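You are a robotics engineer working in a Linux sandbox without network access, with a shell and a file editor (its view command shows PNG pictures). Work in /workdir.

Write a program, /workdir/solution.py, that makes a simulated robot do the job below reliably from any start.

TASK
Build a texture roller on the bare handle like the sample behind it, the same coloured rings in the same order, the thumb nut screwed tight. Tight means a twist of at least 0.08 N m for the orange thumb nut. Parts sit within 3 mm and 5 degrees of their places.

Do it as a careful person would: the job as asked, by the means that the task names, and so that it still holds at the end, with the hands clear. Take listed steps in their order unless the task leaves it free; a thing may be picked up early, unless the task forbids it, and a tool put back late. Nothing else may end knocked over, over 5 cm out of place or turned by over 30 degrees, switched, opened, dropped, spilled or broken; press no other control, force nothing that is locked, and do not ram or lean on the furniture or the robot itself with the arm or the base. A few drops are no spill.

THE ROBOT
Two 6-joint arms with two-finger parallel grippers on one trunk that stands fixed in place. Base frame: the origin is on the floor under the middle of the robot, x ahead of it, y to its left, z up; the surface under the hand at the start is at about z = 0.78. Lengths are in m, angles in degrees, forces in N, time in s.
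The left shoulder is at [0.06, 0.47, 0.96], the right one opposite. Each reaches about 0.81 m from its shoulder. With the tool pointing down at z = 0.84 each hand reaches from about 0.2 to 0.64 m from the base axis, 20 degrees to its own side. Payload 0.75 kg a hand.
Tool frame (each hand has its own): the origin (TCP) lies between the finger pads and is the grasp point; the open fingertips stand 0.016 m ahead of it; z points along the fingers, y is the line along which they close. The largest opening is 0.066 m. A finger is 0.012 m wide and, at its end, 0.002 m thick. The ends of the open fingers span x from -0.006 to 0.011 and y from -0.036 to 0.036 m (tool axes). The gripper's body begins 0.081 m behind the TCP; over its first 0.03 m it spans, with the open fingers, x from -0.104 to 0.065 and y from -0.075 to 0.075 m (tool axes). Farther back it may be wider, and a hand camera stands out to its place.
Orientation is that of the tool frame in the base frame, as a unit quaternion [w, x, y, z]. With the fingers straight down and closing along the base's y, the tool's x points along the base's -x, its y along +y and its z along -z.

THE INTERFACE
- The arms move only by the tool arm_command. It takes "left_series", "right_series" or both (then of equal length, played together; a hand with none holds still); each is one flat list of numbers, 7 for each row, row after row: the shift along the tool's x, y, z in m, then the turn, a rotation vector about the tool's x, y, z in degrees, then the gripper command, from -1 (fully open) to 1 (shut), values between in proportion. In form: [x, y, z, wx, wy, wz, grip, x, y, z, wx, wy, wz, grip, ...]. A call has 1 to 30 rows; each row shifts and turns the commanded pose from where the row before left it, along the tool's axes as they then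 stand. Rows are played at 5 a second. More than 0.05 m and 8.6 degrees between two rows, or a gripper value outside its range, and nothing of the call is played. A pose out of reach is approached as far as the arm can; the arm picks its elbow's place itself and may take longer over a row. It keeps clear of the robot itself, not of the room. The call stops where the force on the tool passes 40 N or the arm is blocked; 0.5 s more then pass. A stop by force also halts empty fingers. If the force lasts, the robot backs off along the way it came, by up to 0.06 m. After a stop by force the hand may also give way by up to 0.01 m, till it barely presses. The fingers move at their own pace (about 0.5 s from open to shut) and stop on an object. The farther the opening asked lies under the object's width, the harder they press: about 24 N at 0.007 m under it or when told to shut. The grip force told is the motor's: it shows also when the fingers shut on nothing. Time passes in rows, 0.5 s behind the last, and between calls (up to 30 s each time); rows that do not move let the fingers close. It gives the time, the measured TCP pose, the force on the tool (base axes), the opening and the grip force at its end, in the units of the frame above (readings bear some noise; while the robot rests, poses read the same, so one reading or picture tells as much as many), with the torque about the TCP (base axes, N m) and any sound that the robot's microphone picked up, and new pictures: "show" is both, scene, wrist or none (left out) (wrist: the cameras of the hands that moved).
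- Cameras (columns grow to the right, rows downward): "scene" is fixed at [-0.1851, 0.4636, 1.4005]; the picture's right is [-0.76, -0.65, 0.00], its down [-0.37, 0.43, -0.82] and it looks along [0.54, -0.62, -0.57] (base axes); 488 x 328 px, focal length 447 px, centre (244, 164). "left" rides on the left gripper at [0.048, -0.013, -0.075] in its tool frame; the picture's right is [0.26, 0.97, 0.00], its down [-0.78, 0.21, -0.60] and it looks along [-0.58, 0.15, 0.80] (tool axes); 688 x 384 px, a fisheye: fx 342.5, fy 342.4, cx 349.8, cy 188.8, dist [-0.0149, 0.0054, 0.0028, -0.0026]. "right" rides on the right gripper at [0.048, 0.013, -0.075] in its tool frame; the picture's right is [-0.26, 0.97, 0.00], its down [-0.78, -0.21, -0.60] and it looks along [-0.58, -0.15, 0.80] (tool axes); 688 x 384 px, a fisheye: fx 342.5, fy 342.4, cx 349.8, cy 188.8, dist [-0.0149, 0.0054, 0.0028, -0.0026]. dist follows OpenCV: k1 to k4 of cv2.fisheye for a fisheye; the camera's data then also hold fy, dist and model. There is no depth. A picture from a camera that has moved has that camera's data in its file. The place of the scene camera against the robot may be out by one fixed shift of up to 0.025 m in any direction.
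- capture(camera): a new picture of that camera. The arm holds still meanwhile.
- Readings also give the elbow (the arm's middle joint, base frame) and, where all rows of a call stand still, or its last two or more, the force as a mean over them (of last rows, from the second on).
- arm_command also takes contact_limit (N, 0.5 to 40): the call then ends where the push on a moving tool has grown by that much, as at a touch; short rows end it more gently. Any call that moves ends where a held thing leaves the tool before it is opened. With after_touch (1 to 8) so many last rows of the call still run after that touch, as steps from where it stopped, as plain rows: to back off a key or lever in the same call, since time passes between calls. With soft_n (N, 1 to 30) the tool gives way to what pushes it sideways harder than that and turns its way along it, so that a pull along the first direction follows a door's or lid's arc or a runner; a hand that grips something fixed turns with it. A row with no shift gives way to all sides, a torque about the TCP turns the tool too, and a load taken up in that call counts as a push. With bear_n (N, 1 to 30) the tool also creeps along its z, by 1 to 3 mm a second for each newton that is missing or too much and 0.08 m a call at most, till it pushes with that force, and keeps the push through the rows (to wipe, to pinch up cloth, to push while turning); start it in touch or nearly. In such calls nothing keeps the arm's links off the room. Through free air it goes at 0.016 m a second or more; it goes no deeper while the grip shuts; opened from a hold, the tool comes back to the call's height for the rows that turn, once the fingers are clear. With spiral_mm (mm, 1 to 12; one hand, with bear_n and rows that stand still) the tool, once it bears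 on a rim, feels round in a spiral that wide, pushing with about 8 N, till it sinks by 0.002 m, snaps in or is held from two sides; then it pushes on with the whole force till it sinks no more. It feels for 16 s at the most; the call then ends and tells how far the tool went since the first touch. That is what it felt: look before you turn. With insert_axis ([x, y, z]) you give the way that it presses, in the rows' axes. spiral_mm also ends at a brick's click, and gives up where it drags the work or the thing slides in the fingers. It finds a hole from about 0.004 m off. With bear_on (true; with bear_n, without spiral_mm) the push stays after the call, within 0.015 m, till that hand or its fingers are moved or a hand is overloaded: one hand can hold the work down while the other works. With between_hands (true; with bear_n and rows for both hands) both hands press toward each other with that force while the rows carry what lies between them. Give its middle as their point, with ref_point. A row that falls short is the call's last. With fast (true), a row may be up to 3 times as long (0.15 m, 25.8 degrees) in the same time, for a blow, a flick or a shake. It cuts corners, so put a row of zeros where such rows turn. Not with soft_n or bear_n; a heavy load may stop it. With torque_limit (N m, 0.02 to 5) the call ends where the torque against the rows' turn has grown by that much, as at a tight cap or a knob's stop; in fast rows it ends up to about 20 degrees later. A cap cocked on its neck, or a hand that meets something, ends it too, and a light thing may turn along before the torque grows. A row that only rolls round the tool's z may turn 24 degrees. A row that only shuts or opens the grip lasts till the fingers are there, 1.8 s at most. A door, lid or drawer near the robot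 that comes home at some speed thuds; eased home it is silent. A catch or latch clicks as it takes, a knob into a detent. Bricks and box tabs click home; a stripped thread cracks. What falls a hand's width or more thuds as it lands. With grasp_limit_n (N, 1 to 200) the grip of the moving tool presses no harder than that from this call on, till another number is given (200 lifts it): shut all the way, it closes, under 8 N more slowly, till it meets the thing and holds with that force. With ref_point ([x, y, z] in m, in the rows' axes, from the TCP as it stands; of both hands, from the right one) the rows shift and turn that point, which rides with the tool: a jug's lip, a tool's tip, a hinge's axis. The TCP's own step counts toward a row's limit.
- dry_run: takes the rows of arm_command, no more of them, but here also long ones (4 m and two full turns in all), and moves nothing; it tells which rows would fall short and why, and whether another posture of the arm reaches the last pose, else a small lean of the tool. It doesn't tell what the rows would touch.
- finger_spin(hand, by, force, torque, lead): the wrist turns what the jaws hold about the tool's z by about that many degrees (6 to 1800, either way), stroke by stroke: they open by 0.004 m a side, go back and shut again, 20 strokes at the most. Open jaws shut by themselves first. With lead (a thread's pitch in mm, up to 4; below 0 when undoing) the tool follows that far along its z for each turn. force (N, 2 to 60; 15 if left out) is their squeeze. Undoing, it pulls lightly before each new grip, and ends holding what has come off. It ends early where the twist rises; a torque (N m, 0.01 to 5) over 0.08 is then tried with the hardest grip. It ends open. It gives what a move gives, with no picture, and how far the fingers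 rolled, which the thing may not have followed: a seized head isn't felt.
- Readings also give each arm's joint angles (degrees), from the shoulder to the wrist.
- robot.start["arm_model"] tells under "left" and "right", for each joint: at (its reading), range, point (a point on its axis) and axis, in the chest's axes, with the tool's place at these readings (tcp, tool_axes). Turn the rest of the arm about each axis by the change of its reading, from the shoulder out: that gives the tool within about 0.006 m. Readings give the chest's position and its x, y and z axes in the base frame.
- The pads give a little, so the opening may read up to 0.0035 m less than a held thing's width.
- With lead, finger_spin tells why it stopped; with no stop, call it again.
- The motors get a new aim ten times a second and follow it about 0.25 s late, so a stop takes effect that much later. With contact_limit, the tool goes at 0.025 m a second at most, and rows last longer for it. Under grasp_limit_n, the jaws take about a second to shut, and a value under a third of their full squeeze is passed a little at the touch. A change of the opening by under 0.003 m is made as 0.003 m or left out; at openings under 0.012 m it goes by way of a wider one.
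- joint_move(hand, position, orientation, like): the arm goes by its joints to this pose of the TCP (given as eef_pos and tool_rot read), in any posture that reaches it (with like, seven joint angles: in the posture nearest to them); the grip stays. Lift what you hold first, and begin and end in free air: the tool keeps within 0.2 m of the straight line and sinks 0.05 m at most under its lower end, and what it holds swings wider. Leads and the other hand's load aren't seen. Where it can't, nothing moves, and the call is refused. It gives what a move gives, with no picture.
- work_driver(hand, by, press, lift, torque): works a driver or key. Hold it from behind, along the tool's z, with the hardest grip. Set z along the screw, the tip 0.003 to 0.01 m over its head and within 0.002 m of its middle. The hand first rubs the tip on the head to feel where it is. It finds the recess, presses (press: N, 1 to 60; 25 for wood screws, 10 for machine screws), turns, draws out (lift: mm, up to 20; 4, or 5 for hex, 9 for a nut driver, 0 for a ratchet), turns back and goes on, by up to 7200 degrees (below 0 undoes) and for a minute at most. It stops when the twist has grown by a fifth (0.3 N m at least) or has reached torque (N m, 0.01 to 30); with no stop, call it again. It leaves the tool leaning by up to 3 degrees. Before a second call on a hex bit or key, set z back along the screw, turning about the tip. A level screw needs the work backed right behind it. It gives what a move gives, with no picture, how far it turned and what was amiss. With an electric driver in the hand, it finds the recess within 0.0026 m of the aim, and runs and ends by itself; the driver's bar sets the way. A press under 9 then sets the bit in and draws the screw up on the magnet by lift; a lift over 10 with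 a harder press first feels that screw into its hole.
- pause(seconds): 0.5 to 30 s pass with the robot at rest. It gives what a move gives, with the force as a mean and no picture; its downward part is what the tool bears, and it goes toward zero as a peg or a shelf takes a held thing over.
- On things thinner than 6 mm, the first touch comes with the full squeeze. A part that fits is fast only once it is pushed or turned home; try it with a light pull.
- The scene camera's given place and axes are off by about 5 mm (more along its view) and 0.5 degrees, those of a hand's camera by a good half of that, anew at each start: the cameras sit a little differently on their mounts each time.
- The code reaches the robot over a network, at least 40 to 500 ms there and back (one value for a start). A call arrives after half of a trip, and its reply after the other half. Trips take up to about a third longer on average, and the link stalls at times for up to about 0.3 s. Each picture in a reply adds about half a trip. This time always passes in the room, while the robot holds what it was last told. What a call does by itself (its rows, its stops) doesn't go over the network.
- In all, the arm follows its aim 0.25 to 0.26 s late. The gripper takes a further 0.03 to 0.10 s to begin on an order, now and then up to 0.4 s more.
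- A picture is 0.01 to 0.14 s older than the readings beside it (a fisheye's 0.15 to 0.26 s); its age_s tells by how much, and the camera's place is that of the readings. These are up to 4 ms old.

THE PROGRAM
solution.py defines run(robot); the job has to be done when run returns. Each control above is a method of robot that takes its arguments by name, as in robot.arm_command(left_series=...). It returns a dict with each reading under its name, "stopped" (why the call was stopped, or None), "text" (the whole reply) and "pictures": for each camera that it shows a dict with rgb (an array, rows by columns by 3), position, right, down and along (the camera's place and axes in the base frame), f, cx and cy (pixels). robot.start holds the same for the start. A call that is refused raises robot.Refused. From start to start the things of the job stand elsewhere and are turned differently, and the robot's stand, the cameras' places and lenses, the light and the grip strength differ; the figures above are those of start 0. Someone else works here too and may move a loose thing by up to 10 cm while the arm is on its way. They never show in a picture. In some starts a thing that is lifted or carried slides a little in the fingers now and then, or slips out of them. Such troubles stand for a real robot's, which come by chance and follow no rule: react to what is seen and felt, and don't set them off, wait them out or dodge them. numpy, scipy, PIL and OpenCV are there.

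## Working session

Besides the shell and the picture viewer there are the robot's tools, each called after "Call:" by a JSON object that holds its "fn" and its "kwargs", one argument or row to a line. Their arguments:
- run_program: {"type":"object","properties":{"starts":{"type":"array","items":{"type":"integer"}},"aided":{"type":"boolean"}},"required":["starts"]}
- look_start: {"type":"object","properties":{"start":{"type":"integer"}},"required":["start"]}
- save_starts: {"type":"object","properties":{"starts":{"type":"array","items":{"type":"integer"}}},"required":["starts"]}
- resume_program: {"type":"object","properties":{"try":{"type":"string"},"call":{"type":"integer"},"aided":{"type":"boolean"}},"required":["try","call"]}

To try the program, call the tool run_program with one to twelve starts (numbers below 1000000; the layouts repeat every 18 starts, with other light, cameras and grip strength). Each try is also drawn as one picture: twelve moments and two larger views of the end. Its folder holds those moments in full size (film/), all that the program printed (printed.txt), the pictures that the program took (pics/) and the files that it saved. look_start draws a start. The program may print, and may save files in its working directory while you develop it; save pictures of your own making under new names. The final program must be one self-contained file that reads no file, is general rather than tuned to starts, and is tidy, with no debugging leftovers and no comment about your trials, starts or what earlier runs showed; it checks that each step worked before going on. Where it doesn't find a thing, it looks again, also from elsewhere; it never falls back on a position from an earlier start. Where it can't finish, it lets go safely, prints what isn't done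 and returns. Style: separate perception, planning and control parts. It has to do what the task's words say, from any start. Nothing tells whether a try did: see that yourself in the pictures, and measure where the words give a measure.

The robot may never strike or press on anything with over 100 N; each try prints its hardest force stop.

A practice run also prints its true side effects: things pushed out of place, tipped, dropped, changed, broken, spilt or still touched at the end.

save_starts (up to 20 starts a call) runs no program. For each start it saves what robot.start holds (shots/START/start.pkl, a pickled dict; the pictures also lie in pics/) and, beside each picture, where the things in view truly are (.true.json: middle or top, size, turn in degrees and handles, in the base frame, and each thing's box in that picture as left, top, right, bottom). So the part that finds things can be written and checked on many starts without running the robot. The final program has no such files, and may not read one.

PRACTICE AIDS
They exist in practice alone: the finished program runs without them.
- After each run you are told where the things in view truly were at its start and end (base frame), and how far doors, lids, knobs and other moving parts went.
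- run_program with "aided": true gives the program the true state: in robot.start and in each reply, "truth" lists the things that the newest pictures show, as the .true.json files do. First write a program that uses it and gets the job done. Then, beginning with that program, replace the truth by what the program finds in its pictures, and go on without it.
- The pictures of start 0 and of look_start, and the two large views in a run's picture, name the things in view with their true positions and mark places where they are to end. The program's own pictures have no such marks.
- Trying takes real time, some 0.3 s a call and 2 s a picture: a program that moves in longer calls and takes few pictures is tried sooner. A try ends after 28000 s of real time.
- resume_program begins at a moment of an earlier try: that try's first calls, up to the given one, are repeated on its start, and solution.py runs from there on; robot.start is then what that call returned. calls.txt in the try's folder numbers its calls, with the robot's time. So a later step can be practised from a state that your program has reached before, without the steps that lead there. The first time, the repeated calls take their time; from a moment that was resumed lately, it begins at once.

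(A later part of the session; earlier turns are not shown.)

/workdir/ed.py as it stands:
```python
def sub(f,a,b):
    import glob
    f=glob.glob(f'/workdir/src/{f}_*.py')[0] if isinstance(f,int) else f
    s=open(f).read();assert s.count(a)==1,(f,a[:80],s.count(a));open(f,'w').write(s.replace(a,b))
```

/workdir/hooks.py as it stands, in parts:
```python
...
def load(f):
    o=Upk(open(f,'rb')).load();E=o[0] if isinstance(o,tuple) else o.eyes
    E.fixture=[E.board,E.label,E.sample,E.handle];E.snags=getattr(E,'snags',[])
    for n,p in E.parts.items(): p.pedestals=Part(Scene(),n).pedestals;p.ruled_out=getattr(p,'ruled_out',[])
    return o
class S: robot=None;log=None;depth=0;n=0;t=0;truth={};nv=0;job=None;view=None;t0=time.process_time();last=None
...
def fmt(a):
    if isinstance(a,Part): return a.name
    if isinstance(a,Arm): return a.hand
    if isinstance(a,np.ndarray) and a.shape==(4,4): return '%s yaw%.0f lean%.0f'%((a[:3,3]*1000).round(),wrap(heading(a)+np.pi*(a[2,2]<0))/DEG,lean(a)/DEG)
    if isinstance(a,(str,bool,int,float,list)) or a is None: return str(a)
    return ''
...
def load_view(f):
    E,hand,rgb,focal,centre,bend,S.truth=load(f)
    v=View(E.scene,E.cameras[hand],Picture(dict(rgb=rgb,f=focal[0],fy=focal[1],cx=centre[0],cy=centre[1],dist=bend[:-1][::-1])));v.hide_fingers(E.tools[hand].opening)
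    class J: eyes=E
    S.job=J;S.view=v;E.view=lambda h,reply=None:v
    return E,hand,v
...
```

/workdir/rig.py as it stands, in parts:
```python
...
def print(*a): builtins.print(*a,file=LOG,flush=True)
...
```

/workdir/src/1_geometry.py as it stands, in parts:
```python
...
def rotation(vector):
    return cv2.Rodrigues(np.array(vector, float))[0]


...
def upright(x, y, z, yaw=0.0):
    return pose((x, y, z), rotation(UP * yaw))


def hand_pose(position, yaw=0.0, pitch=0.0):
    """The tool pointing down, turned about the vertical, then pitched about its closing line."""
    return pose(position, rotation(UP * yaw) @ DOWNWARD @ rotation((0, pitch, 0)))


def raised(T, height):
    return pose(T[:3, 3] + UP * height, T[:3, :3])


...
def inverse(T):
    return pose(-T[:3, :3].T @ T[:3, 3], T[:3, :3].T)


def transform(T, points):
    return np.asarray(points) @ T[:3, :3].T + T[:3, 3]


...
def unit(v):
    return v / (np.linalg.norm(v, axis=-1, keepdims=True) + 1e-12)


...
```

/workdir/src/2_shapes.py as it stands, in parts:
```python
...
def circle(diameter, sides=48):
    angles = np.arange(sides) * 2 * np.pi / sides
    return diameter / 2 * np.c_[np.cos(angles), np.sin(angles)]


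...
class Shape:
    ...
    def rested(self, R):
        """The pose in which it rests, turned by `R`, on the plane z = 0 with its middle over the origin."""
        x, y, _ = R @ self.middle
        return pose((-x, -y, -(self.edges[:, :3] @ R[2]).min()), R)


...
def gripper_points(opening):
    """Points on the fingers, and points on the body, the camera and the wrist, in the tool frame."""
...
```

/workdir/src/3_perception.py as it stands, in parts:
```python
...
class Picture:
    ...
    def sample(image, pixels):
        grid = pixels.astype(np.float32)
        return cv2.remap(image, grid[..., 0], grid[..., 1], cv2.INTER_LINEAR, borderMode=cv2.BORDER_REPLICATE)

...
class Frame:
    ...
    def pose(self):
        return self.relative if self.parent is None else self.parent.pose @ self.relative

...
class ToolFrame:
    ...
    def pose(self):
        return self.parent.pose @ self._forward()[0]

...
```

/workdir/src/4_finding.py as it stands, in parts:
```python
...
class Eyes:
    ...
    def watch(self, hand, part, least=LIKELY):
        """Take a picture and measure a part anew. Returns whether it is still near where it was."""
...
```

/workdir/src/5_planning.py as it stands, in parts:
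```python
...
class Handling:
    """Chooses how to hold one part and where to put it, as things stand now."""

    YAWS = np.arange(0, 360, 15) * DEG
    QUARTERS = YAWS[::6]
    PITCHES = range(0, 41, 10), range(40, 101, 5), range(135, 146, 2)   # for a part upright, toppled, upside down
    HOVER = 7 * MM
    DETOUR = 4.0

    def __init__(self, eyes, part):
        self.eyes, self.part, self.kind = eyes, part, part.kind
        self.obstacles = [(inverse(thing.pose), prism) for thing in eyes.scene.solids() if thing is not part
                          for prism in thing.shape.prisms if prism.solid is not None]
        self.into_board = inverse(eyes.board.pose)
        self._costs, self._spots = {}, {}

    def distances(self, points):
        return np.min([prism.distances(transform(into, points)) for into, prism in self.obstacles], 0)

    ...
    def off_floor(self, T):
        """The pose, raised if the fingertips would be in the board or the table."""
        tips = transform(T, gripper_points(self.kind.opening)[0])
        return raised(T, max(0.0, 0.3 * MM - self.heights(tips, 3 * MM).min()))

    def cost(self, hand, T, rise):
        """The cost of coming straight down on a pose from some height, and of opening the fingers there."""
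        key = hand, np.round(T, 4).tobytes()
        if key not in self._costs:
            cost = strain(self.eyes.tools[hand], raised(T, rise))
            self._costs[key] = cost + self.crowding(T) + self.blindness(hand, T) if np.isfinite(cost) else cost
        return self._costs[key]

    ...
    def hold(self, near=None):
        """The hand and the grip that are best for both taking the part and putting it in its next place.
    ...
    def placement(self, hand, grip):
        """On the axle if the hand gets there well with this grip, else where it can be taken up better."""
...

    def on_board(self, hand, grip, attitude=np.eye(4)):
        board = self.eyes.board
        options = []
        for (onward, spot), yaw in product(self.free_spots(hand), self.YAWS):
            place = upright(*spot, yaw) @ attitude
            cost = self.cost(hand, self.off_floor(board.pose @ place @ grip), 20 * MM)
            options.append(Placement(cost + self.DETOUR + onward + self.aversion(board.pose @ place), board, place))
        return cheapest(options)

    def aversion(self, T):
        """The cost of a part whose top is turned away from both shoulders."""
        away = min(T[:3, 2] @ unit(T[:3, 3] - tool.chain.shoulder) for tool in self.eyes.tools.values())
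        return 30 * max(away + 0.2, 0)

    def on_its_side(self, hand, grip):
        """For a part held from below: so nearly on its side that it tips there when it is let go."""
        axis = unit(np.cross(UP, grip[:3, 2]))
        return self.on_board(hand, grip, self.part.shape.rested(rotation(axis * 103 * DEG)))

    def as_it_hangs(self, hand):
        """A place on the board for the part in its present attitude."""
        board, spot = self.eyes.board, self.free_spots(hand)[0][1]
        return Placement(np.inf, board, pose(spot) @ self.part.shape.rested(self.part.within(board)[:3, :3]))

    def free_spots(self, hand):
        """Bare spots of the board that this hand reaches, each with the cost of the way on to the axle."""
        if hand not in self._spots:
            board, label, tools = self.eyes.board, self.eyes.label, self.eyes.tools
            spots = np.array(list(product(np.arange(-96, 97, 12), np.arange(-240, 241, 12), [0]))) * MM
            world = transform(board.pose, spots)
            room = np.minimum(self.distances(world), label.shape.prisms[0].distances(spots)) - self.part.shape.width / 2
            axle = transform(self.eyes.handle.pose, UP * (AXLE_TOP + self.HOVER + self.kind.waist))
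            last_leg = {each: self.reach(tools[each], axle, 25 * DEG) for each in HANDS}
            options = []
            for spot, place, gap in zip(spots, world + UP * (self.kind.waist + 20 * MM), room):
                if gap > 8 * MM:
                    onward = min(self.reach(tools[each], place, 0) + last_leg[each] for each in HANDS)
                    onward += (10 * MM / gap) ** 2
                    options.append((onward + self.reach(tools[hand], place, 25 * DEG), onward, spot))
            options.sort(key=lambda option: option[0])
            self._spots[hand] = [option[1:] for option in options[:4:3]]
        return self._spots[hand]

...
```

```bash
cd /workdir; ls runs/035_start95 | grep -E "^o04(1|2|4|5)"; ls runs/035_start95/film; sed -n 1,22p runs/035_start95/steps.txt | cut -c1-120; grep -n "def gripper_points" -B22 -A25 src/2_shapes.py
```

```text
o0412_nut.jpg
o0412_stock.jpg
o0414_nut.jpg
o0414_stock.jpg
o0418_nut.jpg
o0418_stock.jpg
o0420_nut.jpg
o0420_stock.jpg
o0424_nut.jpg
o0424_stock.jpg
o0426_nut.jpg
o0426_stock.jpg
o0440_find.jpg
o0443_nut.jpg
o0443_stock.jpg
o0446_nut.jpg
o0446_stock.jpg
o0448_nut.jpg
o0448_stock.jpg
o0450_nut.jpg
o0450_stock.jpg
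o0452_nut.jpg
o0452_stock.jpg
o0455_nut.jpg
o0455_stock.jpg
o0457_nut.jpg
o0457_stock.jpg
00_611s.png
01_644s.png
02_715s.png
03_755s.png
04_797s.png
05_893s.png
06_942s.png
07_1049s.png
08_1106s.png
09_1167s.png
10_1298s.png
11_1312s.png
390 right [-0.7 -0.6  1.6] lag [-1.1 -2.8 -2.2] F [-2.4, -1.5, 4.2]
391 right [0.3 0.4 0.9] lag [-1.6 -3.5 -2.5] F [-3.1, -0.6, 3.1]
392 right [0.4 0.4 0.8] lag [-1.9 -3.9 -3.4] F [-1.3, -0.2, 3.3]
393 right [ 0.3 -0.2 -0.2] lag [-2.  -3.6 -3.5] F [-3.3, -0.8, 2.8]
398 right [ 2.4 -1.6 11.8] lag [-4.1  0.7  1.6] F [2.4, 4.1, 1.5]
400 right [0.2 0.9 7. ] lag [-5.2 -1.  -2.6] F [1.9, 0.6, 3.2]
401 right [-0.   0.6  4.5] lag [-5.2 -1.3 -2.6] F [-0.1, 0.6, 2.6]
402 right [-0.1 -0.2  1.5] lag [-5.2 -0.9 -2.2] F [-1.3, -2.3, 2.7]
403 right [-0.2 -0.5  0.3] lag [-5.1 -0.4 -2.1] F [-2.7, -4.7, 4.0]
415 left [ -9.3 -10.6  10.1] lag [ 12.7  18.8 -14.2] F [-5.2, -2.4, 10.2]
416 left [-10.2 -10.5   9.6] lag [1.2 0.2 0.6] F [-1.3, 1.1, 1.2]
417 left [ 4.  -1.6 32.8] lag [-2.8  2.  -9.2] F [-0.1, -0.2, 7.0]
419 left [ -5.1 -10.6  14.4] lag [  4.   12.6 -15.3] F [0.5, -3.2, 10.5]
421 left [-6.5 -9.9 11.4] lag [  8.8  18.9 -14.6] F [2.2, -9.2, 9.9]
422 left [-8.1 -9.7 10.6] lag [1.3 0.2 0.8] F [-2.3, 1.9, 1.7]
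423 left [ 1.5  0.4 29.9] lag [-1.8  0.3 -6. ] F [0.6, -1.6, 3.9]
425 left [-4.9 -8.7 13.9] lag [  3.4   8.8 -13.5] F [-0.3, -2.8, 9.1]
427 left [-7.6 -6.2 11.3] lag [  9.2  12.3 -11.3] F [-7.5, 1.3, 7.6]
428 left [-8.  -4.5 10.9] lag [ 14.8  14.8 -10.9] F [-8.6, 1.5, 9.2]
429 left [-9.  -5.2 10.2] lag [0.9 1.  0.7] F [3.7, -4.7, 1.6]
430 left [-42.7  -2.4 138.1] lag [ 0.8 -2.1 -1.2] F [-8.0, 12.1, -3.9]
433 left [  3.  -20.8 125.4] lag [-0.2 -0.2 11.1] F [10.3, -14.0, 2.1]
242-    washer=Kind([Shape([Prism(circle(19.6), 0, 3, circle(8.6), step=0.6, weight=0.15, rim=False),
243-                        Prism(circle(19.4), 0, 3, circle(8.6), step=0.6, weight=1.6, walls=False)])],
244-                None, 0.8, False, None, 19.6 * MM, 1.5 * MM, 3.5 * MM, 95 * MM),
245-    nut=Kind([Shape(nut_prisms())], 'orange', 0.75, False, 90 * DEG, 26 * MM, 6.8 * MM, 3 * MM, 98.3 * MM,
246-             thread=6 * MM, capped=True))
247-
248-# The middle of the fingertips' edges in the tool frame.
249-FINGERTIP = np.array([3.5, 0, 16]) * MM
250-# One finger as (tool x, distance from the plane of its tip, tool z): straight edges, and convex pieces.
251-FINGER_EDGES = np.array([[(7.3, 0, 16), (-0.4, 0, 16)], [(-1.9, 0.1, 14), (-13.9, 3.4, -20)],
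252-                         [(9.1, 3.1, 13.5), (13.45, 12.25, -8)]]) * MM
253-FINGER_PIECES = [np.array(piece) * MM for piece in (
254-    [(8.6, 0, 16), (-1.7, 0, 16), (8.6, 2, 16), (-1.7, 2, 16), (-24, 6.2, -48), (21, 28, -45), (19, 6, -45)],
255-    [(21 + x, u, z - 51) for x, z in circle(16.5, 8) for u in (6.7, 25.2)],
256-    [(19, 6.7, -55), (19, 25.2, -55), (19, 6.7, -71), (19, 30, -71), (-24, 6.2, -48), (-24, 6.2, -71)])]
257-
258-
259-def finger_points(points, side, opening):
260-    return (points + [0, opening / 2, 0]) * [1, side, 1]
261-
262-
263-@cache
264:def gripper_points(opening):
265-    """Points on the fingers, and points on the body, the camera and the wrist, in the tool frame."""
266-    tips, roots = FINGER_PIECES[0][:4], FINGER_PIECES[0][4:]
267-    finger = [tip + share * (root - tip) for tip, root, share in product(tips, roots, (0, 0.08, 0.17, 0.3, 0.5, 0.75))]
268-    finger = np.vstack([finger] + FINGER_PIECES[1:])
269-    body = list(product(np.linspace(-104, 65, 10), np.linspace(-75, 75, 9), (-81, -111)))
270-    body += product((30, 55, 80), (-30, 0, 30), (-60, -95))
271-    body += [(x, y, z) for (x, y), z in product(circle(110, 12), (-150, -190, -230))]
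272-    return np.vstack([finger_points(finger, side, opening) for side in (-1, 1)]), np.array(body) * MM
```

View /workdir/runs/035_start95/film.png

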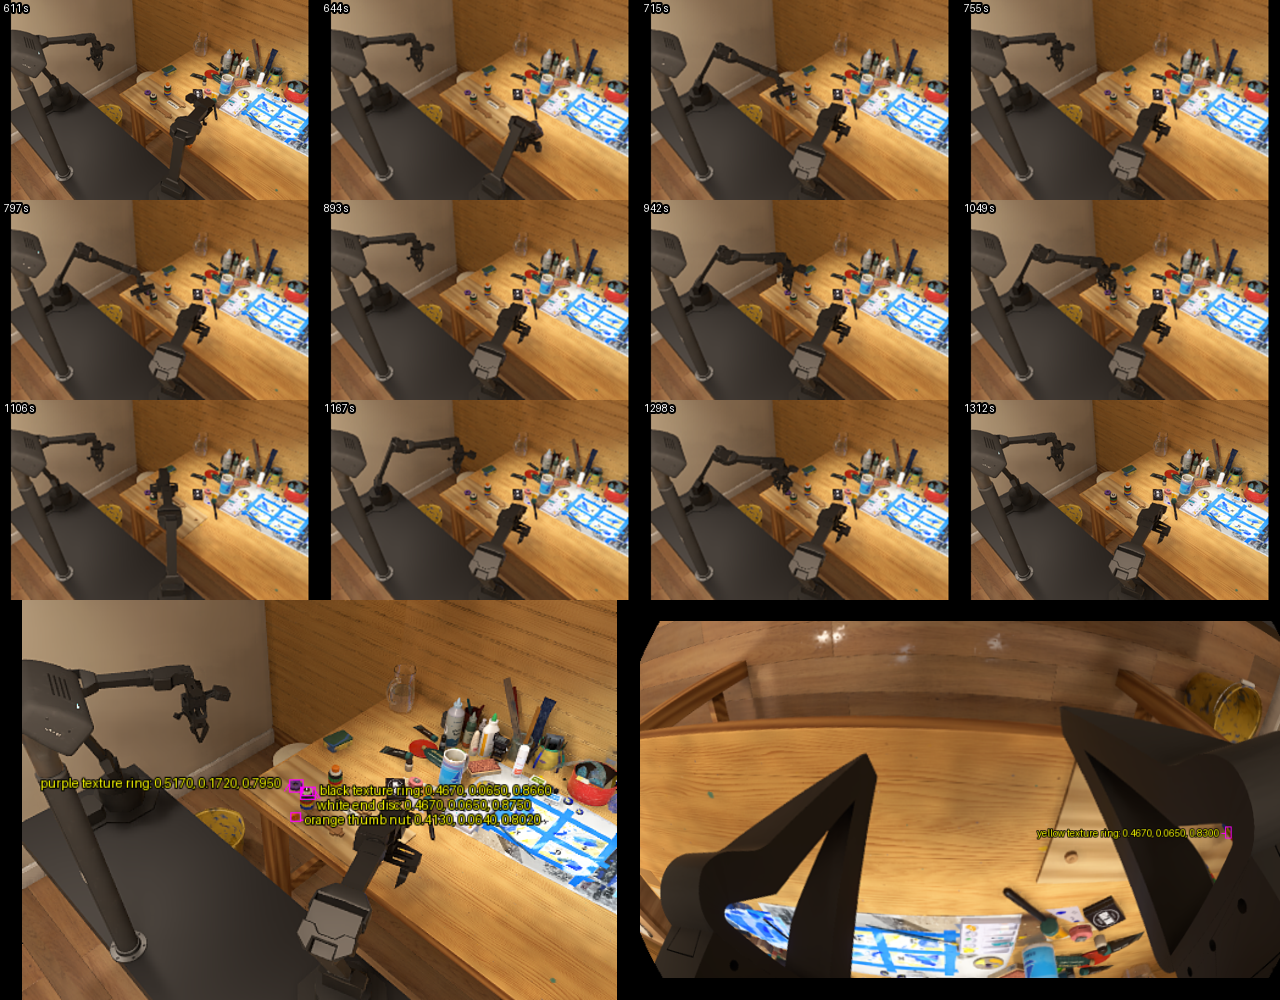

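```bash
cd /workdir; python - <<'E'
import cv2,numpy as np
ims=[cv2.imread(f'runs/035_start95/o0{n}_nut.jpg') for n in (412,414,448,457)]
cv2.imwrite('v/m.jpg',cv2.resize(np.vstack([np.hstack(ims[:2]),np.hstack(ims[2:])]),None,fx=.75,fy=.75))
E
cat > t27.py <<'E'
from hooks import *
import sys
for n in sys.argv[2:]:
    f=glob.glob(f'runs/{sys.argv[1]}/view_{int(n):04d}_*.pkl')[0]
    E,hand,v=load_view(f)
    T=E.tools[hand].pose
    for name,p in (('axle top',transform(E.handle.pose,UP*AXLE_TOP)),('sample top',transform(E.sample.pose,UP*.106))):
        print(n,name,(transform(inverse(T),p)*1000).round(1))
    w=transform(E.handle.pose,np.c_[circle(46,24),np.full(24,88)]*MM)
    print((transform(inverse(T),w)*1000).round(0)[::3].tolist())
E
python t27.py 035_start95 414 420 448 452
```

```text
414 axle top [-22.2 -59.2 -42.4]
414 sample top [ -97.2 -163.4  -42.6]
[[-41.0, -74.0, -29.0], [-48.0, -60.0, -36.0], [-44.0, -43.0, -40.0], [-29.0, -34.0, -37.0], [-13.0, -37.0, -30.0], [-5.0, -51.0, -23.0], [-10.0, -68.0, -20.0], [-25.0, -77.0, -22.0]]
420 axle top [-25.3 -57.4 -39.4]
420 sample top [-101.9 -160.5  -38.4]
[[-44.0, -72.0, -26.0], [-51.0, -57.0, -33.0], [-46.0, -41.0, -36.0], [-32.0, -32.0, -34.0], [-16.0, -35.0, -27.0], [-8.0, -50.0, -20.0], [-13.0, -66.0, -17.0], [-28.0, -75.0, -19.0]]
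448 axle top [-22.6 -48.4 -26.2]
448 sample top [ -96.9 -152.8  -20.5]
[[-41.0, -62.0, -12.0], [-49.0, -49.0, -20.0], [-44.0, -32.0, -24.0], [-29.0, -23.0, -22.0], [-13.0, -26.0, -15.0], [-5.0, -39.0, -8.0], [-10.0, -56.0, -4.0], [-25.0, -65.0, -5.0]]
452 axle top [-20.8 -54.4 -34.3]
452 sample top [ -91.8 -160.9  -40.9]
[[-39.0, -70.0, -22.0], [-47.0, -56.0, -29.0], [-43.0, -39.0, -32.0], [-29.0, -29.0, -29.0], [-13.0, -32.0, -21.0], [-5.0, -46.0, -14.0], [-9.0, -63.0, -12.0], [-24.0, -73.0, -15.0]]
```

View /workdir/v/m.jpg

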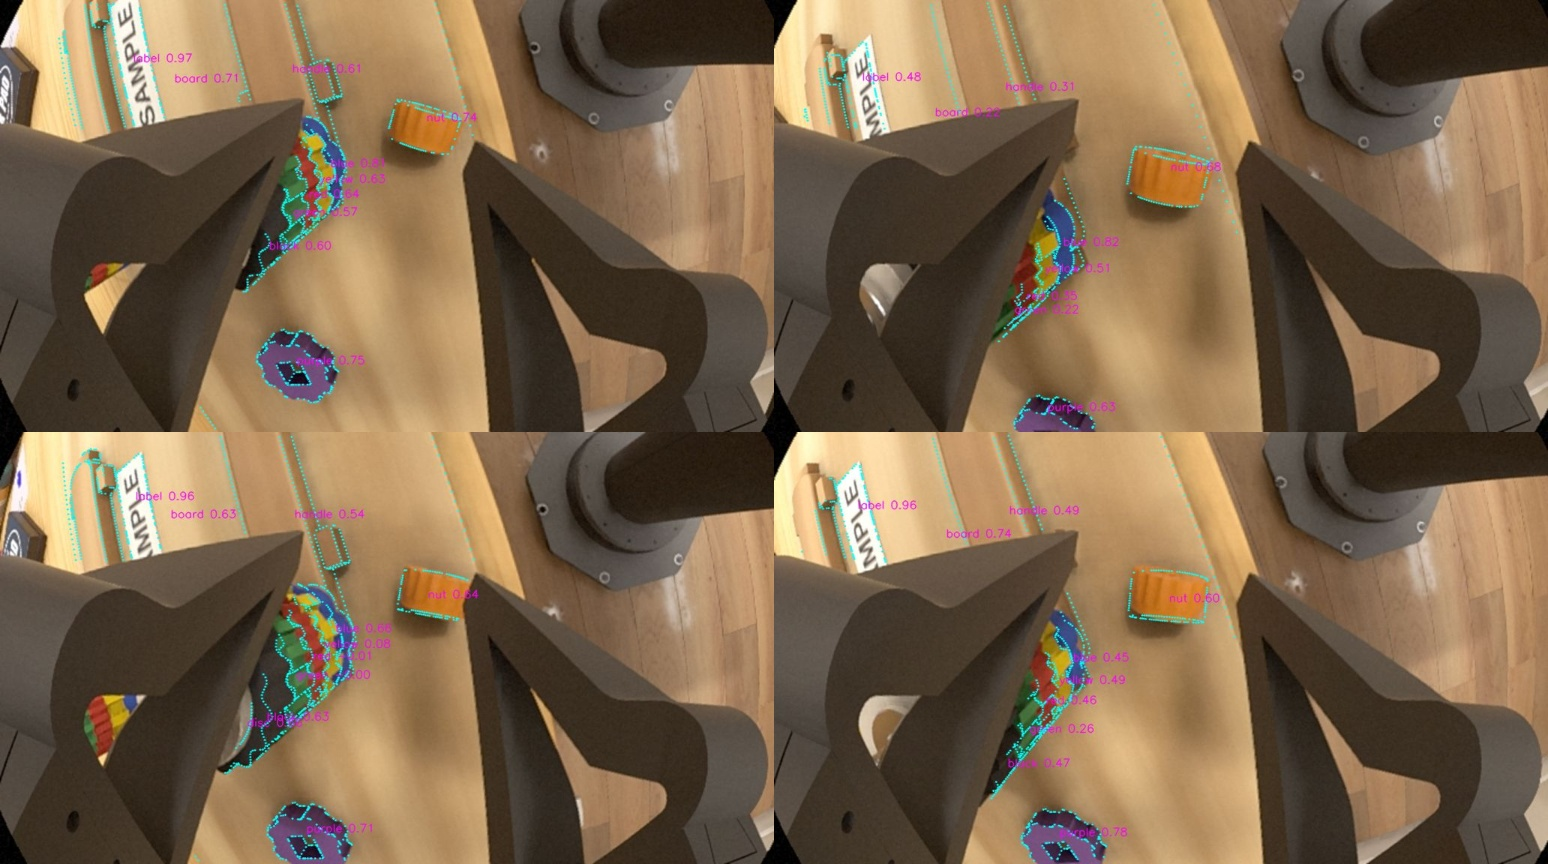

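```bash
cd /workdir; cat > t28.py <<'E'
from hooks import *
import sys
f=glob.glob(f'runs/035_start95/view_0412_*.pkl')[0]
E,hand,v=load_view(f)
nut=E.parts['nut'];E.watch(hand,nut)
H=Handling(E,nut);h=H.hold(near=E.tools[hand]);T=nut.pose@h.grip
print(h.cost,fmt(T),nut.kind.opening)
for dz in (0,5,10,15,20,30,40,50,60):
    R=raised(T,dz*MM);fi,bo=(transform(R,p) for p in gripper_points(nut.kind.opening))
    d=H.distances(fi);k=d.argmin()
    w=transform(inverse(R),transform(E.handle.pose,np.c_[circle(46,72),np.full(72,88)]*MM))*1000
    print(dz,'finger %.1f'%(d.min()*1000),(gripper_points(nut.kind.opening)[0][k]*1000).round(),'body %.1f'%(H.distances(bo).min()*1000),'rim',w[w[:,1].argmax()].round())
for n in (414,420,426,448,450,452,457):
    f=glob.glob(f'runs/035_start95/view_0{n}_*.pkl')[0]
    E,hand,v=load_view(f);H=Handling(E,E.parts['nut']);R=E.tools[hand].pose
    fi,bo=(transform(R,p) for p in gripper_points(nut.kind.opening));d=H.distances(fi);k=d.argmin()
    print(n,'finger %.1f'%(d.min()*1000),(gripper_points(nut.kind.opening)[0][k]*1000).round(),'body %.1f'%(H.distances(bo).min()*1000),E.tools[hand].opening)
E
python t28.py; grep -n "held up" runs/03[12]_*/printed.txt runs/02[89]_*/printed.txt runs/030_*/printed.txt | head
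```

```text
31.33458723594343 [411.  82. 811.] yaw55 lean25 0.044000000000000004
0 finger 2.0 [ 15. -47. -45.] body 16.5 rim [  0. -41. -61.]
5 finger 2.2 [-13. -26. -16.] body 20.3 rim [ -2. -39. -56.]
10 finger 2.5 [-13. -26. -16.] body 23.5 rim [ -3. -38. -51.]
15 finger 2.5 [-13. -26. -16.] body 27.2 rim [ -5. -37. -47.]
20 finger 2.2 [-13. -26. -16.] body 31.3 rim [ -6. -35. -42.]
30 finger 2.2 [-13. -26. -16.] body 40.1 rim [-10. -33. -33.]
40 finger 2.2 [-13. -26. -16.] body 49.3 rim [-13. -30. -24.]
50 finger 3.2 [ -8. -25.  -3.] body 58.8 rim [-16. -28. -15.]
60 finger 5.3 [ -5. -25.   5.] body 68.2 rim [-20. -25.  -6.]
414 finger 6.6 [-18. -27. -32.] body 38.4 0.0435
420 finger 8.5 [-18. -27. -32.] body 41.3 0.0438
426 finger 7.2 [-13. -26. -16.] body 44.9 0.0438
448 finger 4.1 [ -8. -25.  -3.] body 55.2 0.0438
450 finger 3.5 [ -8. -25.  -3.] body 65.9 0.0435
452 finger 5.3 [-13. -26. -16.] body 46.7 0.0432
457 finger 7.2 [-13. -26. -16.] body 42.1 0.0435
runs/032_start1310/printed.txt:1:Trying again, as the left hand is held up.
runs/028_start89/printed.txt:1:163 Trying again, as the left hand is held up.
runs/028_start89/printed.txt:2:369 Trying again, as the right hand is held up.
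runs/028_start89/printed.txt:3:433 Trying again, as the right hand is held up.
runs/028_start90/printed.txt:2:259 Trying again, as the left hand is held up.
runs/028_start90/printed.txt:3:406 Trying again, as the right hand is held up.
runs/028_start91/printed.txt:1:67 Trying again, as the left hand is held up.
runs/028_start91/printed.txt:2:396 Trying again, as the left hand is held up.
runs/028_start92/printed.txt:1:68 Trying again, as the left hand is held up.
runs/029_start202/printed.txt:1:Trying again, as the left hand is held up.
```

```bash
cd /workdir; for r in 032_start1310 029_start202; do cat runs/$r/printed.txt; awk '{printf "%s", ($4=="capture"? "("$1")":"a")}' runs/$r/calls.txt; echo; ls runs/$r/pics | head -5; done
```

```text
Trying again, as the left hand is held up.
The roller is built (blue, yellow, red, green, black); the nut took a twist of 0.25 N m.
aa(3)a(5)a(7)a(9)a(11)a(13)a(15)aa(18)a(20)aaa(24)a(26)aaaaa(32)aaaaaaaaaaa(44)aaaaaaa(52)aa(55)aa(58)a(60)aaaaaa(67)aaaa(72)aaaaaaaaaaaaaaa(88)aa(91)a(93)a(95)a(97)aaaaaa(104)aaaaaa(111)aaaaaaaaaaaaaaaaaaaaaaa(135)aa(138)a(140)a(142)aaaaa(148)aaaa(153)aaaaaaaaaaaaaaa(169)aa(172)a(174)a(176)aaaaaa(183)aa(186)aaaaaaaaaaaaa(200)aa(203)a(205)a(207)aaaaa(213)a(215)aaaaaaaaaaaaaaa(231)aa(234)aaa(238)a(240)aaaaa(246)aaaaa(252)aaaaaaaaa(262)aa(265)aa(268)a(270)aaaaa(276)aaaaaaaaaaaa(289)a(291)aaaa(296)aaaaaa(303)aaaaaaaaaaaaa(317)aa(320)aaa(324)a(326)aaaaaa(333)aaaaaaaa(342)a(344)aaaaaa(351)aaaaaaaa(360)aaaaaaaaaaaaaaaaa(378)a(380)a(382)aaaaaaa(390)aa(393)a(395)a(397)aaaaaaaa(406)aaaaaa(413)aaaaaaa(421)aaaaaaa(429)aaaaaa(436)aaaaaaa(444)aaaaaaaaaaa(456)aaaaaa(463)aaaaaaaaaaaa(476)aaa
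000_left.json
000_left.png
000_right.json
000_right.png
000_scene.json
Trying again, as the left hand is held up.
aa(3)a(5)a(7)a(9)aa(12)a(14)aa(17)a(19)aa(22)a(24)a(26)a(28)aa(31)a(33)aaaaaa(40)aaaaaa(47)a(49)aaaa(54)aaaaaaa(62)aaaaaaaaaaaaaaaaaaaaaa(85)a(87)aaaaaaaa(96)aaaaaaaaaaaaaaa(112)aa(115)aa(118)a(120)aaaaaaa(128)aaaaaaaaaaaa(141)aaaaaaaaaaaaaaaaaaaa(162)aa(165)a(167)a(169)aaaaaaa(177)a(179)aaaaaaaaaaaaaaaaaaaaa(201)aa(204)a(206)a(208)aaaa(213)aa(216)aaaaaaaaaaaaaa(231)aa(234)a(236)a(238)aaaaa(244)aaa(248)aaaaaaaaaaaaaaa(264)aa(267)a(269)a(271)aaaaa(277)aaaaaaaaaa(288)aaaaaaaaaaaaaaa(304)aa(307)aaa(311)a(313)aaaa(318)aaaaaaaaaaaaa(332)a(334)aaaaaa(341)aa(344)aaaaaaaaaaa(356)aa(359)aaa(363)a(365)aaaaaa(372)aaaaaaaaaaaaaaaaa(390)a(392)aaaaaa(399)aaa(403)aaaaaaaaaaaa(416)aa(419)aaa(423)a(425)aaaaaaaaa(435)aaaaaaa(443)a(445)aaaaaaa(453)aaaa(458)aaaaaaaaaa(469)aa(472)a(474)a(476)aaaaaaaa(485)aaaaaaaa(494)aaaaaaaaaaaaa(508)aaaaaaaaaa(519)aaaaaaaaa(529)aaaaaaaaa(539)aaaaaaaaaaaa(552)aaaaaaaaaaaaaaaa(569)aaaaaaaaaaaaaaaaaaaa(590)aaa
000_left.json
000_left.png
000_right.json
000_right.png
000_scene.json
```

```bash
cd /workdir; cat > t29.py <<'E'
from hooks import *
import sys,dev
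out={}
for f in sorted(glob.glob('runs/033_start9[46]/job_*.pkl')+glob.glob('runs/028_start9[0-2]/job_*.pkl')):
    try: j=load(f)
    except Exception as e: print(f,e);continue
    S.job=j;name=f.split('_')[-2];p=j.eyes.parts[name]
    if not p.known or p.parent is not j.eyes.board: continue
    H=Handling(j.eyes,p)
    try:
        h=H.hold();pl=H.placement(h.hand,h.grip)
        print(f[5:],'%.1f'%h.cost,h.hand,fmt(p.pose@h.grip),pl.base.name,fmt(pl.base.pose@pl.place@h.grip))
    except Trouble as t: print(f,t)
E
python t29.py > v/old.txt
python - <<'E'
from ed import sub
sub(2,"""    tips, roots = FINGER_PIECES[0][:4], FINGER_PIECES[0][4:]
""","""    tips, roots = FINGER_PIECES[0][:4], np.vstack([FINGER_PIECES[0][4:], FINGER_HEEL])
""")
sub(2,"""(-24, 6.2, -48), (-24, 6.2, -71)])]
""","""(-24, 6.2, -48), (-24, 6.2, -71)])]
# The outer corner of its root on the side that the camera cannot see.
FINGER_HEEL = np.array([-24, 28, -48]) * MM
""")
sub(5,"def on_board(self, hand, grip, attitude=np.eye(4)):","def on_board(self, hand, grip, attitude=np.eye(4), room=ROOM):")
sub(5,"in product(self.free_spots(hand), self.YAWS):","in product(self.free_spots(hand, room), self.YAWS):")
sub(5,"""        return self.on_board(hand, grip, self.part.shape.rested(rotation(axis * 103 * DEG)))""","""        return self.on_board(hand, grip, self.part.shape.rested(rotation(axis * 103 * DEG)), 5 * self.ROOM)""")
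sub(5,"    HOVER = 7 * MM\n","    HOVER, ROOM = 7 * MM, 8 * MM\n")
sub(5,"self.free_spots(hand)[0][1]","self.free_spots(hand, self.ROOM)[0][1]")
sub(5,"""    def free_spots(self, hand):
        \"\"\"Bare spots of the board that this hand reaches, each with the cost of the way on to the axle.\"\"\"
        if hand not in self._spots:""","""    def free_spots(self, hand, room):
        \"\"\"Spots of the board with so much room round the part, each with the cost of the way on to the axle.\"\"\"
        if (hand, room) not in self._spots:""")
sub(5,"            room = np.minimum(self.distances(world)","            gaps = np.minimum(self.distances(world)")
sub(5,"(self.kind.waist + 20 * MM), room):\n                if gap > 8 * MM:","(self.kind.waist + 20 * MM), gaps):\n                if gap > room:")
sub(5,"            self._spots[hand] = [option[1:] for option in options[:4:3]]\n        return self._spots[hand]","            self._spots[hand, room] = [option[1:] for option in options[:4:3]]\n        return self._spots[hand, room]")
E
python t29.py > v/new.txt; wc -l v/old.txt; diff v/old.txt v/new.txt; awk 'length>120{print FILENAME": "FNR}' src/*; python t28.py
```

```text
43 v/old.txt
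21c21
< 028_start92/job_green_214.pkl 0.9 left [351. 122. 807.] yaw-0 lean10 handle [377.  13. 882.] yaw-67 lean10
---
> 028_start92/job_green_214.pkl 0.9 left [350. 121. 807.] yaw-90 lean10 handle [377.  13. 882.] yaw-67 lean10
29c29
< 033_start94/job_disc_297.pkl 7.1 right [ 576. -157.  812.] yaw30 lean20 board [430.  51. 804.] yaw45 lean20
---
> 033_start94/job_disc_297.pkl 7.3 right [ 576. -157.  812.] yaw30 lean20 board [430.  51. 804.] yaw45 lean20
31c31
< 033_start94/job_nut_416.pkl 7.1 right [ 496. -266.  800.] yaw77 lean20 board [431.  53. 810.] yaw45 lean20
---
> 033_start94/job_nut_416.pkl 7.2 right [ 496. -266.  800.] yaw77 lean20 board [431.  53. 810.] yaw45 lean20
33c33
< 033_start94/job_washer_367.pkl 6.6 right [484. -91. 812.] yaw45 lean20 board [432.  53. 804.] yaw60 lean20
---
> 033_start94/job_washer_367.pkl 6.7 right [484. -91. 812.] yaw45 lean20 board [432.  53. 804.] yaw45 lean20
40c40
< 033_start96/job_nut_407.pkl 0.6 right [ 388. -327.  798.] yaw16 lean0 handle [333.  11. 906.] yaw-30 lean0
---
> 033_start96/job_nut_407.pkl 0.6 right [ 387. -326.  798.] yaw31 lean0 handle [333.  11. 906.] yaw-30 lean0Traceback (most recent call last):
  File "/workdir/t28.py", line 6, in <module>
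    H=Handling(E,nut);h=H.hold(near=E.tools[hand]);T=nut.pose@h.grip
                        ~~~~~~^^^^^^^^^^^^^^^^^^^^
  File "/workdir/src/5_planning.py", line 201, in hold
    raise Trouble(f'no hand can take the {part.name}')
dev.Trouble: no hand can take the nut
```

Call:
{"fn": "resume_program", "kwargs": {
  "try": "033_start95",
  "call": 391,
  "aided": true
}}

```text
start 95: the program ran to its end; ended at 1405 s after 289 calls; force stops 0; side effects: none; picture: runs/036_start95/film.png
truly, at the start (base frame, m): square core middle [0.555, -0.304, 0.813], turned -44.0 degrees; blue texture ring middle [0.518, 0.253, 0.795], turned -90.0 degrees; yellow texture ring middle [0.596, 0.173, 0.795], turned -90.0 degrees; red texture ring middle [0.44, 0.253, 0.795], turned -90.0 degrees; green texture ring middle [0.44, 0.173, 0.795], turned -90.0 degrees; black texture ring middle [0.596, 0.253, 0.795], turned -90.0 degrees; white end disc middle [0.568, -0.207, 0.799], turned -90.0 degrees; steel washer middle [0.473, -0.143, 0.798], turned -90.0 degrees; orange thumb nut middle [0.424, -0.33, 0.787], turned -137.0 degrees; bare roller handle middle [0.468, -0.003, 0.84], turned -90.0 degrees; purple texture ring middle [0.518, 0.173, 0.795], turned -90.0 degrees; roller board middle [0.518, 0.025, 0.79], turned -90.0 degrees; sample roller middle [0.596, 0.001, 0.842], turned -90.0 degrees; black marker middle [0.703, -0.248, 0.788], turned -137.0 degrees; ochre paint tube cap middle [0.763, -0.19, 0.799], turned 118.0 degrees; white paper scrap middle [0.754, -0.146, 0.78], its own corners [[0.72, -0.142, 0.78], [0.728, -0.206, 0.78], [0.783, -0.13, 0.78], [0.783, -0.103, 0.78]], 100% lying open
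truly, at the end (base frame, m): blue texture ring middle [0.466, 0.065, 0.818], turned -139.0 degrees; yellow texture ring middle [0.466, 0.065, 0.83], turned -139.0 degrees; red texture ring middle [0.466, 0.065, 0.842], turned -49.0 degrees; green texture ring middle [0.466, 0.064, 0.854], turned -139.0 degrees; black texture ring middle [0.466, 0.065, 0.866], turned -139.0 degrees; white end disc middle [0.466, 0.064, 0.875], turned -119.0 degrees; orange thumb nut middle [0.386, -0.308, 0.787], turned 6.0 degrees; purple texture ring middle [0.517, 0.172, 0.795], turned -91.0 degrees
truly, parts that move: punch button slides from 0 (shut) to 4 (open) mm: -0 at the start, -0 to -0 on the way, -0 at the end
383 Trying again, as no hand can take the nut.
383 Trying again, as no hand can take the nut.
383 Trying again, as no hand can take the nut.
441 Trying again, as no hand can take the nut.
441 Trying again, as no hand can take the nut.
441 Trying again, as no hand can take the nut.
497 Trying again, as no hand can take the nut.
497 Trying again, as no hand can take the nut.
497 Trying again, as no hand can take the nut.
553 Trying again, as no hand can take the nut.
553 Trying again, as no hand can take the nut.
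553 Trying again, as no hand can take the nut.
609 Trying again, as no hand can take the nut.
609 Trying again, as no hand can take the nut.
609 Trying again, as no hand can take the nut.
665 Trying again, as no hand can take the nut.
665 Trying again, as no hand can take the nut.
665 Trying again, as no hand can take the nut.
665 GIVE UP the nut does not go on
666 end cpu 205
```

```bash
cd /workdir; ./lg 036_start95 383 480 " (take|deliver|thread_on|mount|stock|rolled|turned|bear) " | head -70
```

```text
383 watch True nut[board] [-128.4 -333.4] z6.1 yaw180 tilt178.0 b0.81 fix0.65 TRUE [-130 -332] z[-9 5] yaw6.0 tilt180
383 pick nut
383 pick nut
383 pick nut
383 search nut
383 travel right [359 -299 973] yaw0 lean0
385 find False nut unknown b0.00 TRUE [-130 -332] z[-9 5] yaw6.0 tilt180
385 travel right [466 -252 973] yaw0 lean0
387 find False nut unknown b0.00 TRUE [-130 -332] z[-9 5] yaw6.0 tilt180
387 travel right [393 -134 973] yaw0 lean0
389 find False nut unknown b0.00 TRUE [-130 -332] z[-9 5] yaw6.0 tilt180
389 travel right [508 -138 973] yaw-1 lean15
391 find False nut unknown b0.00 TRUE [-130 -332] z[-9 5] yaw6.0 tilt180
391 travel left [425 41 973] yaw0 lean10
394 find False nut unknown b0.00 TRUE [-130 -332] z[-9 5] yaw6.0 tilt180
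394 travel left [473 208 973] yaw0 lean0
396 find False nut unknown b0.00 TRUE [-130 -332] z[-9 5] yaw6.0 tilt180
396 travel right [372 -325 973] yaw50 lean0
399 find False nut unknown b0.00 TRUE [-130 -332] z[-9 5] yaw6.0 tilt180
399 travel right [479 -279 973] yaw50 lean0
401 find False nut unknown b0.00 TRUE [-130 -332] z[-9 5] yaw6.0 tilt180
401 travel right [406 -161 973] yaw50 lean0
403 find False nut unknown b0.00 TRUE [-130 -332] z[-9 5] yaw6.0 tilt180
403 travel right [537 -157 973] yaw50 lean10
405 find False nut unknown b0.00 TRUE [-130 -332] z[-9 5] yaw6.0 tilt180
405 travel right [426 -50 973] yaw50 lean15
407 find True nut[board] [143 -304.6] z-2.3 yaw3 tilt25.3 b0.91 TRUE [-130 -332] z[-9 5] yaw6.0 tilt180
407 confirm nut 0.8
407 travel right [601 -292 971] yaw35 lean10
409 watch False nut unknown b0.00 fix0.75 TRUE [-130 -332] z[-9 5] yaw6.0 tilt180
409 travel left [486 181 973] yaw50 lean0
412 find False nut unknown b0.00 TRUE [-130 -332] z[-9 5] yaw6.0 tilt180
412 travel right [371 -272 973] yaw-50 lean0
415 find False nut unknown b0.00 TRUE [-130 -332] z[-9 5] yaw6.0 tilt180
415 travel right [478 -226 973] yaw-50 lean0
417 find False nut unknown b0.00 TRUE [-130 -332] z[-9 5] yaw6.0 tilt180
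417 travel right [405 -108 973] yaw-50 lean0
419 find True nut[board] [-127.9 -324.6] z16.0 yaw180 tilt171.5 b0.87 TRUE [-130 -332] z[-9 5] yaw6.0 tilt180
419 confirm nut 0.66
419 travel right [365 -309 989] yaw35 lean0
421 watch False nut unknown b0.00 fix0.60 TRUE [-130 -332] z[-9 5] yaw6.0 tilt180
421 travel right [523 -110 973] yaw-50 lean15
423 find True nut[board] [-122.9 -322.2] z17.0 yaw177 tilt146.4 b1.06 TRUE [-130 -332] z[-9 5] yaw6.0 tilt180
423 confirm nut 0.66
423 travel right [372 -304 990] yaw35 lean0
425 watch False nut unknown b0.00 fix0.66 TRUE [-130 -332] z[-9 5] yaw6.0 tilt180
425 travel left [437 70 973] yaw-50 lean10
428 find True nut[board] [150.6 -307.9] z-6.3 yaw2 tilt21.8 b0.76 TRUE [-130 -332] z[-9 5] yaw6.0 tilt180
428 confirm nut 0.66
428 travel right [609 -296 967] yaw35 lean10
431 watch False nut unknown b0.00 fix0.77 TRUE [-130 -332] z[-9 5] yaw6.0 tilt180
431 travel left [486 235 973] yaw-50 lean0
434 find True nut[board] [192.3 -265.2] z-6.0 yaw3 tilt23.8 b0.75 TRUE [-130 -332] z[-9 5] yaw6.0 tilt180
434 confirm nut 0.66
434 travel right [612 -268 967] yaw36 lean20
437 watch False nut unknown b0.00 fix0.70 TRUE [-130 -332] z[-9 5] yaw6.0 tilt180
437 travel right [358 -299 973] yaw0 lean0
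439 find True nut[board] [-127.3 -333.5] z4.9 yaw-180 tilt179.9 b0.90 TRUE [-130 -332] z[-9 5] yaw6.0 tilt180
439 confirm nut 0.66
439 travel right [366 -319 978] yaw35 lean0
441 watch True nut[board] [-127.2 -333.2] z4.9 yaw0 tilt179.9 b0.80 fix0.67 TRUE [-130 -332] z[-9 5] yaw6.0 tilt180
441 pick nut
441 pick nut
441 pick nut
441 search nut
441 travel right [359 -299 973] yaw0 lean0
443 find False nut unknown b0.00 TRUE [-130 -332] z[-9 5] yaw6.0 tilt180
443 travel right [465 -253 973] yaw0 lean0
445 find False nut unknown b0.00 TRUE [-130 -332] z[-9 5] yaw6.0 tilt180
445 travel right [392 -135 973] yaw0 lean0
```

```bash
cd /workdir; cat > t30.py <<'E'
from hooks import *
import sys
f=glob.glob(f'runs/036_start95/view_0383_*.pkl')[0]
E,hand,v=load_view(f)
nut=E.parts['nut'];E.watch(hand,nut)
H=Handling(E,nut)
for room in (8,20,30,40):
  print(room,[(round(c,1),(s*1000).round()) for c,s in H.free_spots('right',room*MM)])
grip=hand_pose(UP*nut.kind.waist,0,140*DEG)@pose(UP*nut.kind.bite-FINGERTIP)
grip2=hand_pose(UP*nut.kind.waist,0,-140*DEG)@pose(UP*nut.kind.bite-FINGERTIP)
for g in (grip,grip2):
  att=nut.shape.rested(rotation(unit(np.cross(UP,g[:3,2]))*103*DEG))
  for spot in [(-96,30),(-96,100),(-84,100),(-96,-140),(0,-140),(-40,-140),(10,0),(10,40),(10,90)]:
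    row=[]
    for yaw in Handling.YAWS:
        pl=upright(*np.multiply(spot,MM),0,yaw)@att;P=E.board.pose@pl;T=H.off_floor(P@g)
        c=H.cost('right',T,20*MM)
        if np.isfinite(c): row.append('%d:%.0f+%.0f'%(np.degrees(np.arctan2(P[1,2],P[0,2])),c,H.aversion(P)))
    print(spot,row)
E
python t30.py
```

```text
8 [(np.float64(0.7), array([-96.,  36.,   0.])), (np.float64(1.0), array([-96.,  24.,   0.]))]
20 [(np.float64(0.5), array([-96.,  72.,   0.])), (np.float64(inf), array([ -96., -216.,    0.]))]
30 [(np.float64(inf), array([ -96., -240.,    0.])), (np.float64(inf), array([ -96., -204.,    0.]))]
40 [(np.float64(inf), array([ -96., -240.,    0.])), (np.float64(inf), array([ -96., -204.,    0.]))]
(-96, 30) ['1:5+24', '16:5+19', '31:5+12', '46:6+5', '76:9+0']
(-96, 100) ['31:8+15', '46:6+8']
(-84, 100) ['31:10+15']
(-96, -140) ['-58:4+1', '-43:5+8', '-28:5+15', '-13:5+22', '1:6+22', '16:7+15', '76:6+0', '91:5+0', '106:5+0', '121:5+0', '136:4+0', '151:4+0', '166:8+0']
(0, -140) ['-28:5+18', '-13:5+25', '1:5+24', '16:7+18', '61:6+0', '76:5+0', '91:5+0', '106:5+0', '121:5+0']
(-40, -140) ['-43:5+10', '-28:13+17', '61:8+0', '76:6+0', '91:5+0', '106:5+0', '121:5+0', '136:6+0']
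(10, 0) ['61:5+0', '76:5+0']
(10, 40) []
(10, 90) []
(-96, 30) ['1:7+24', '16:6+19', '31:6+12', '46:7+5', '61:7+0', '76:17+0']
(-96, 100) ['31:11+15', '46:7+8', '61:9+1']
(-84, 100) []
(-96, -140) ['1:7+22', '16:8+15', '76:8+0', '91:7+0', '106:6+0', '121:6+0', '136:6+0', '151:6+0', '166:8+0', '-73:8+0', '-58:6+1', '-43:6+8', '-28:6+15', '-13:7+22']
(0, -140) ['1:7+24', '16:8+18', '61:7+0', '76:6+0', '91:6+0', '106:6+0', '121:7+0', '-43:8+11', '-28:7+18', '-13:6+25']
(-40, -140) ['61:9+0', '76:7+0', '91:6+0', '106:6+0', '121:6+0', '136:7+0', '-58:10+3', '-43:7+10', '-28:9+17']
(10, 0) ['46:7+8', '61:6+0', '76:7+0']
(10, 40) []
(10, 90) []
```

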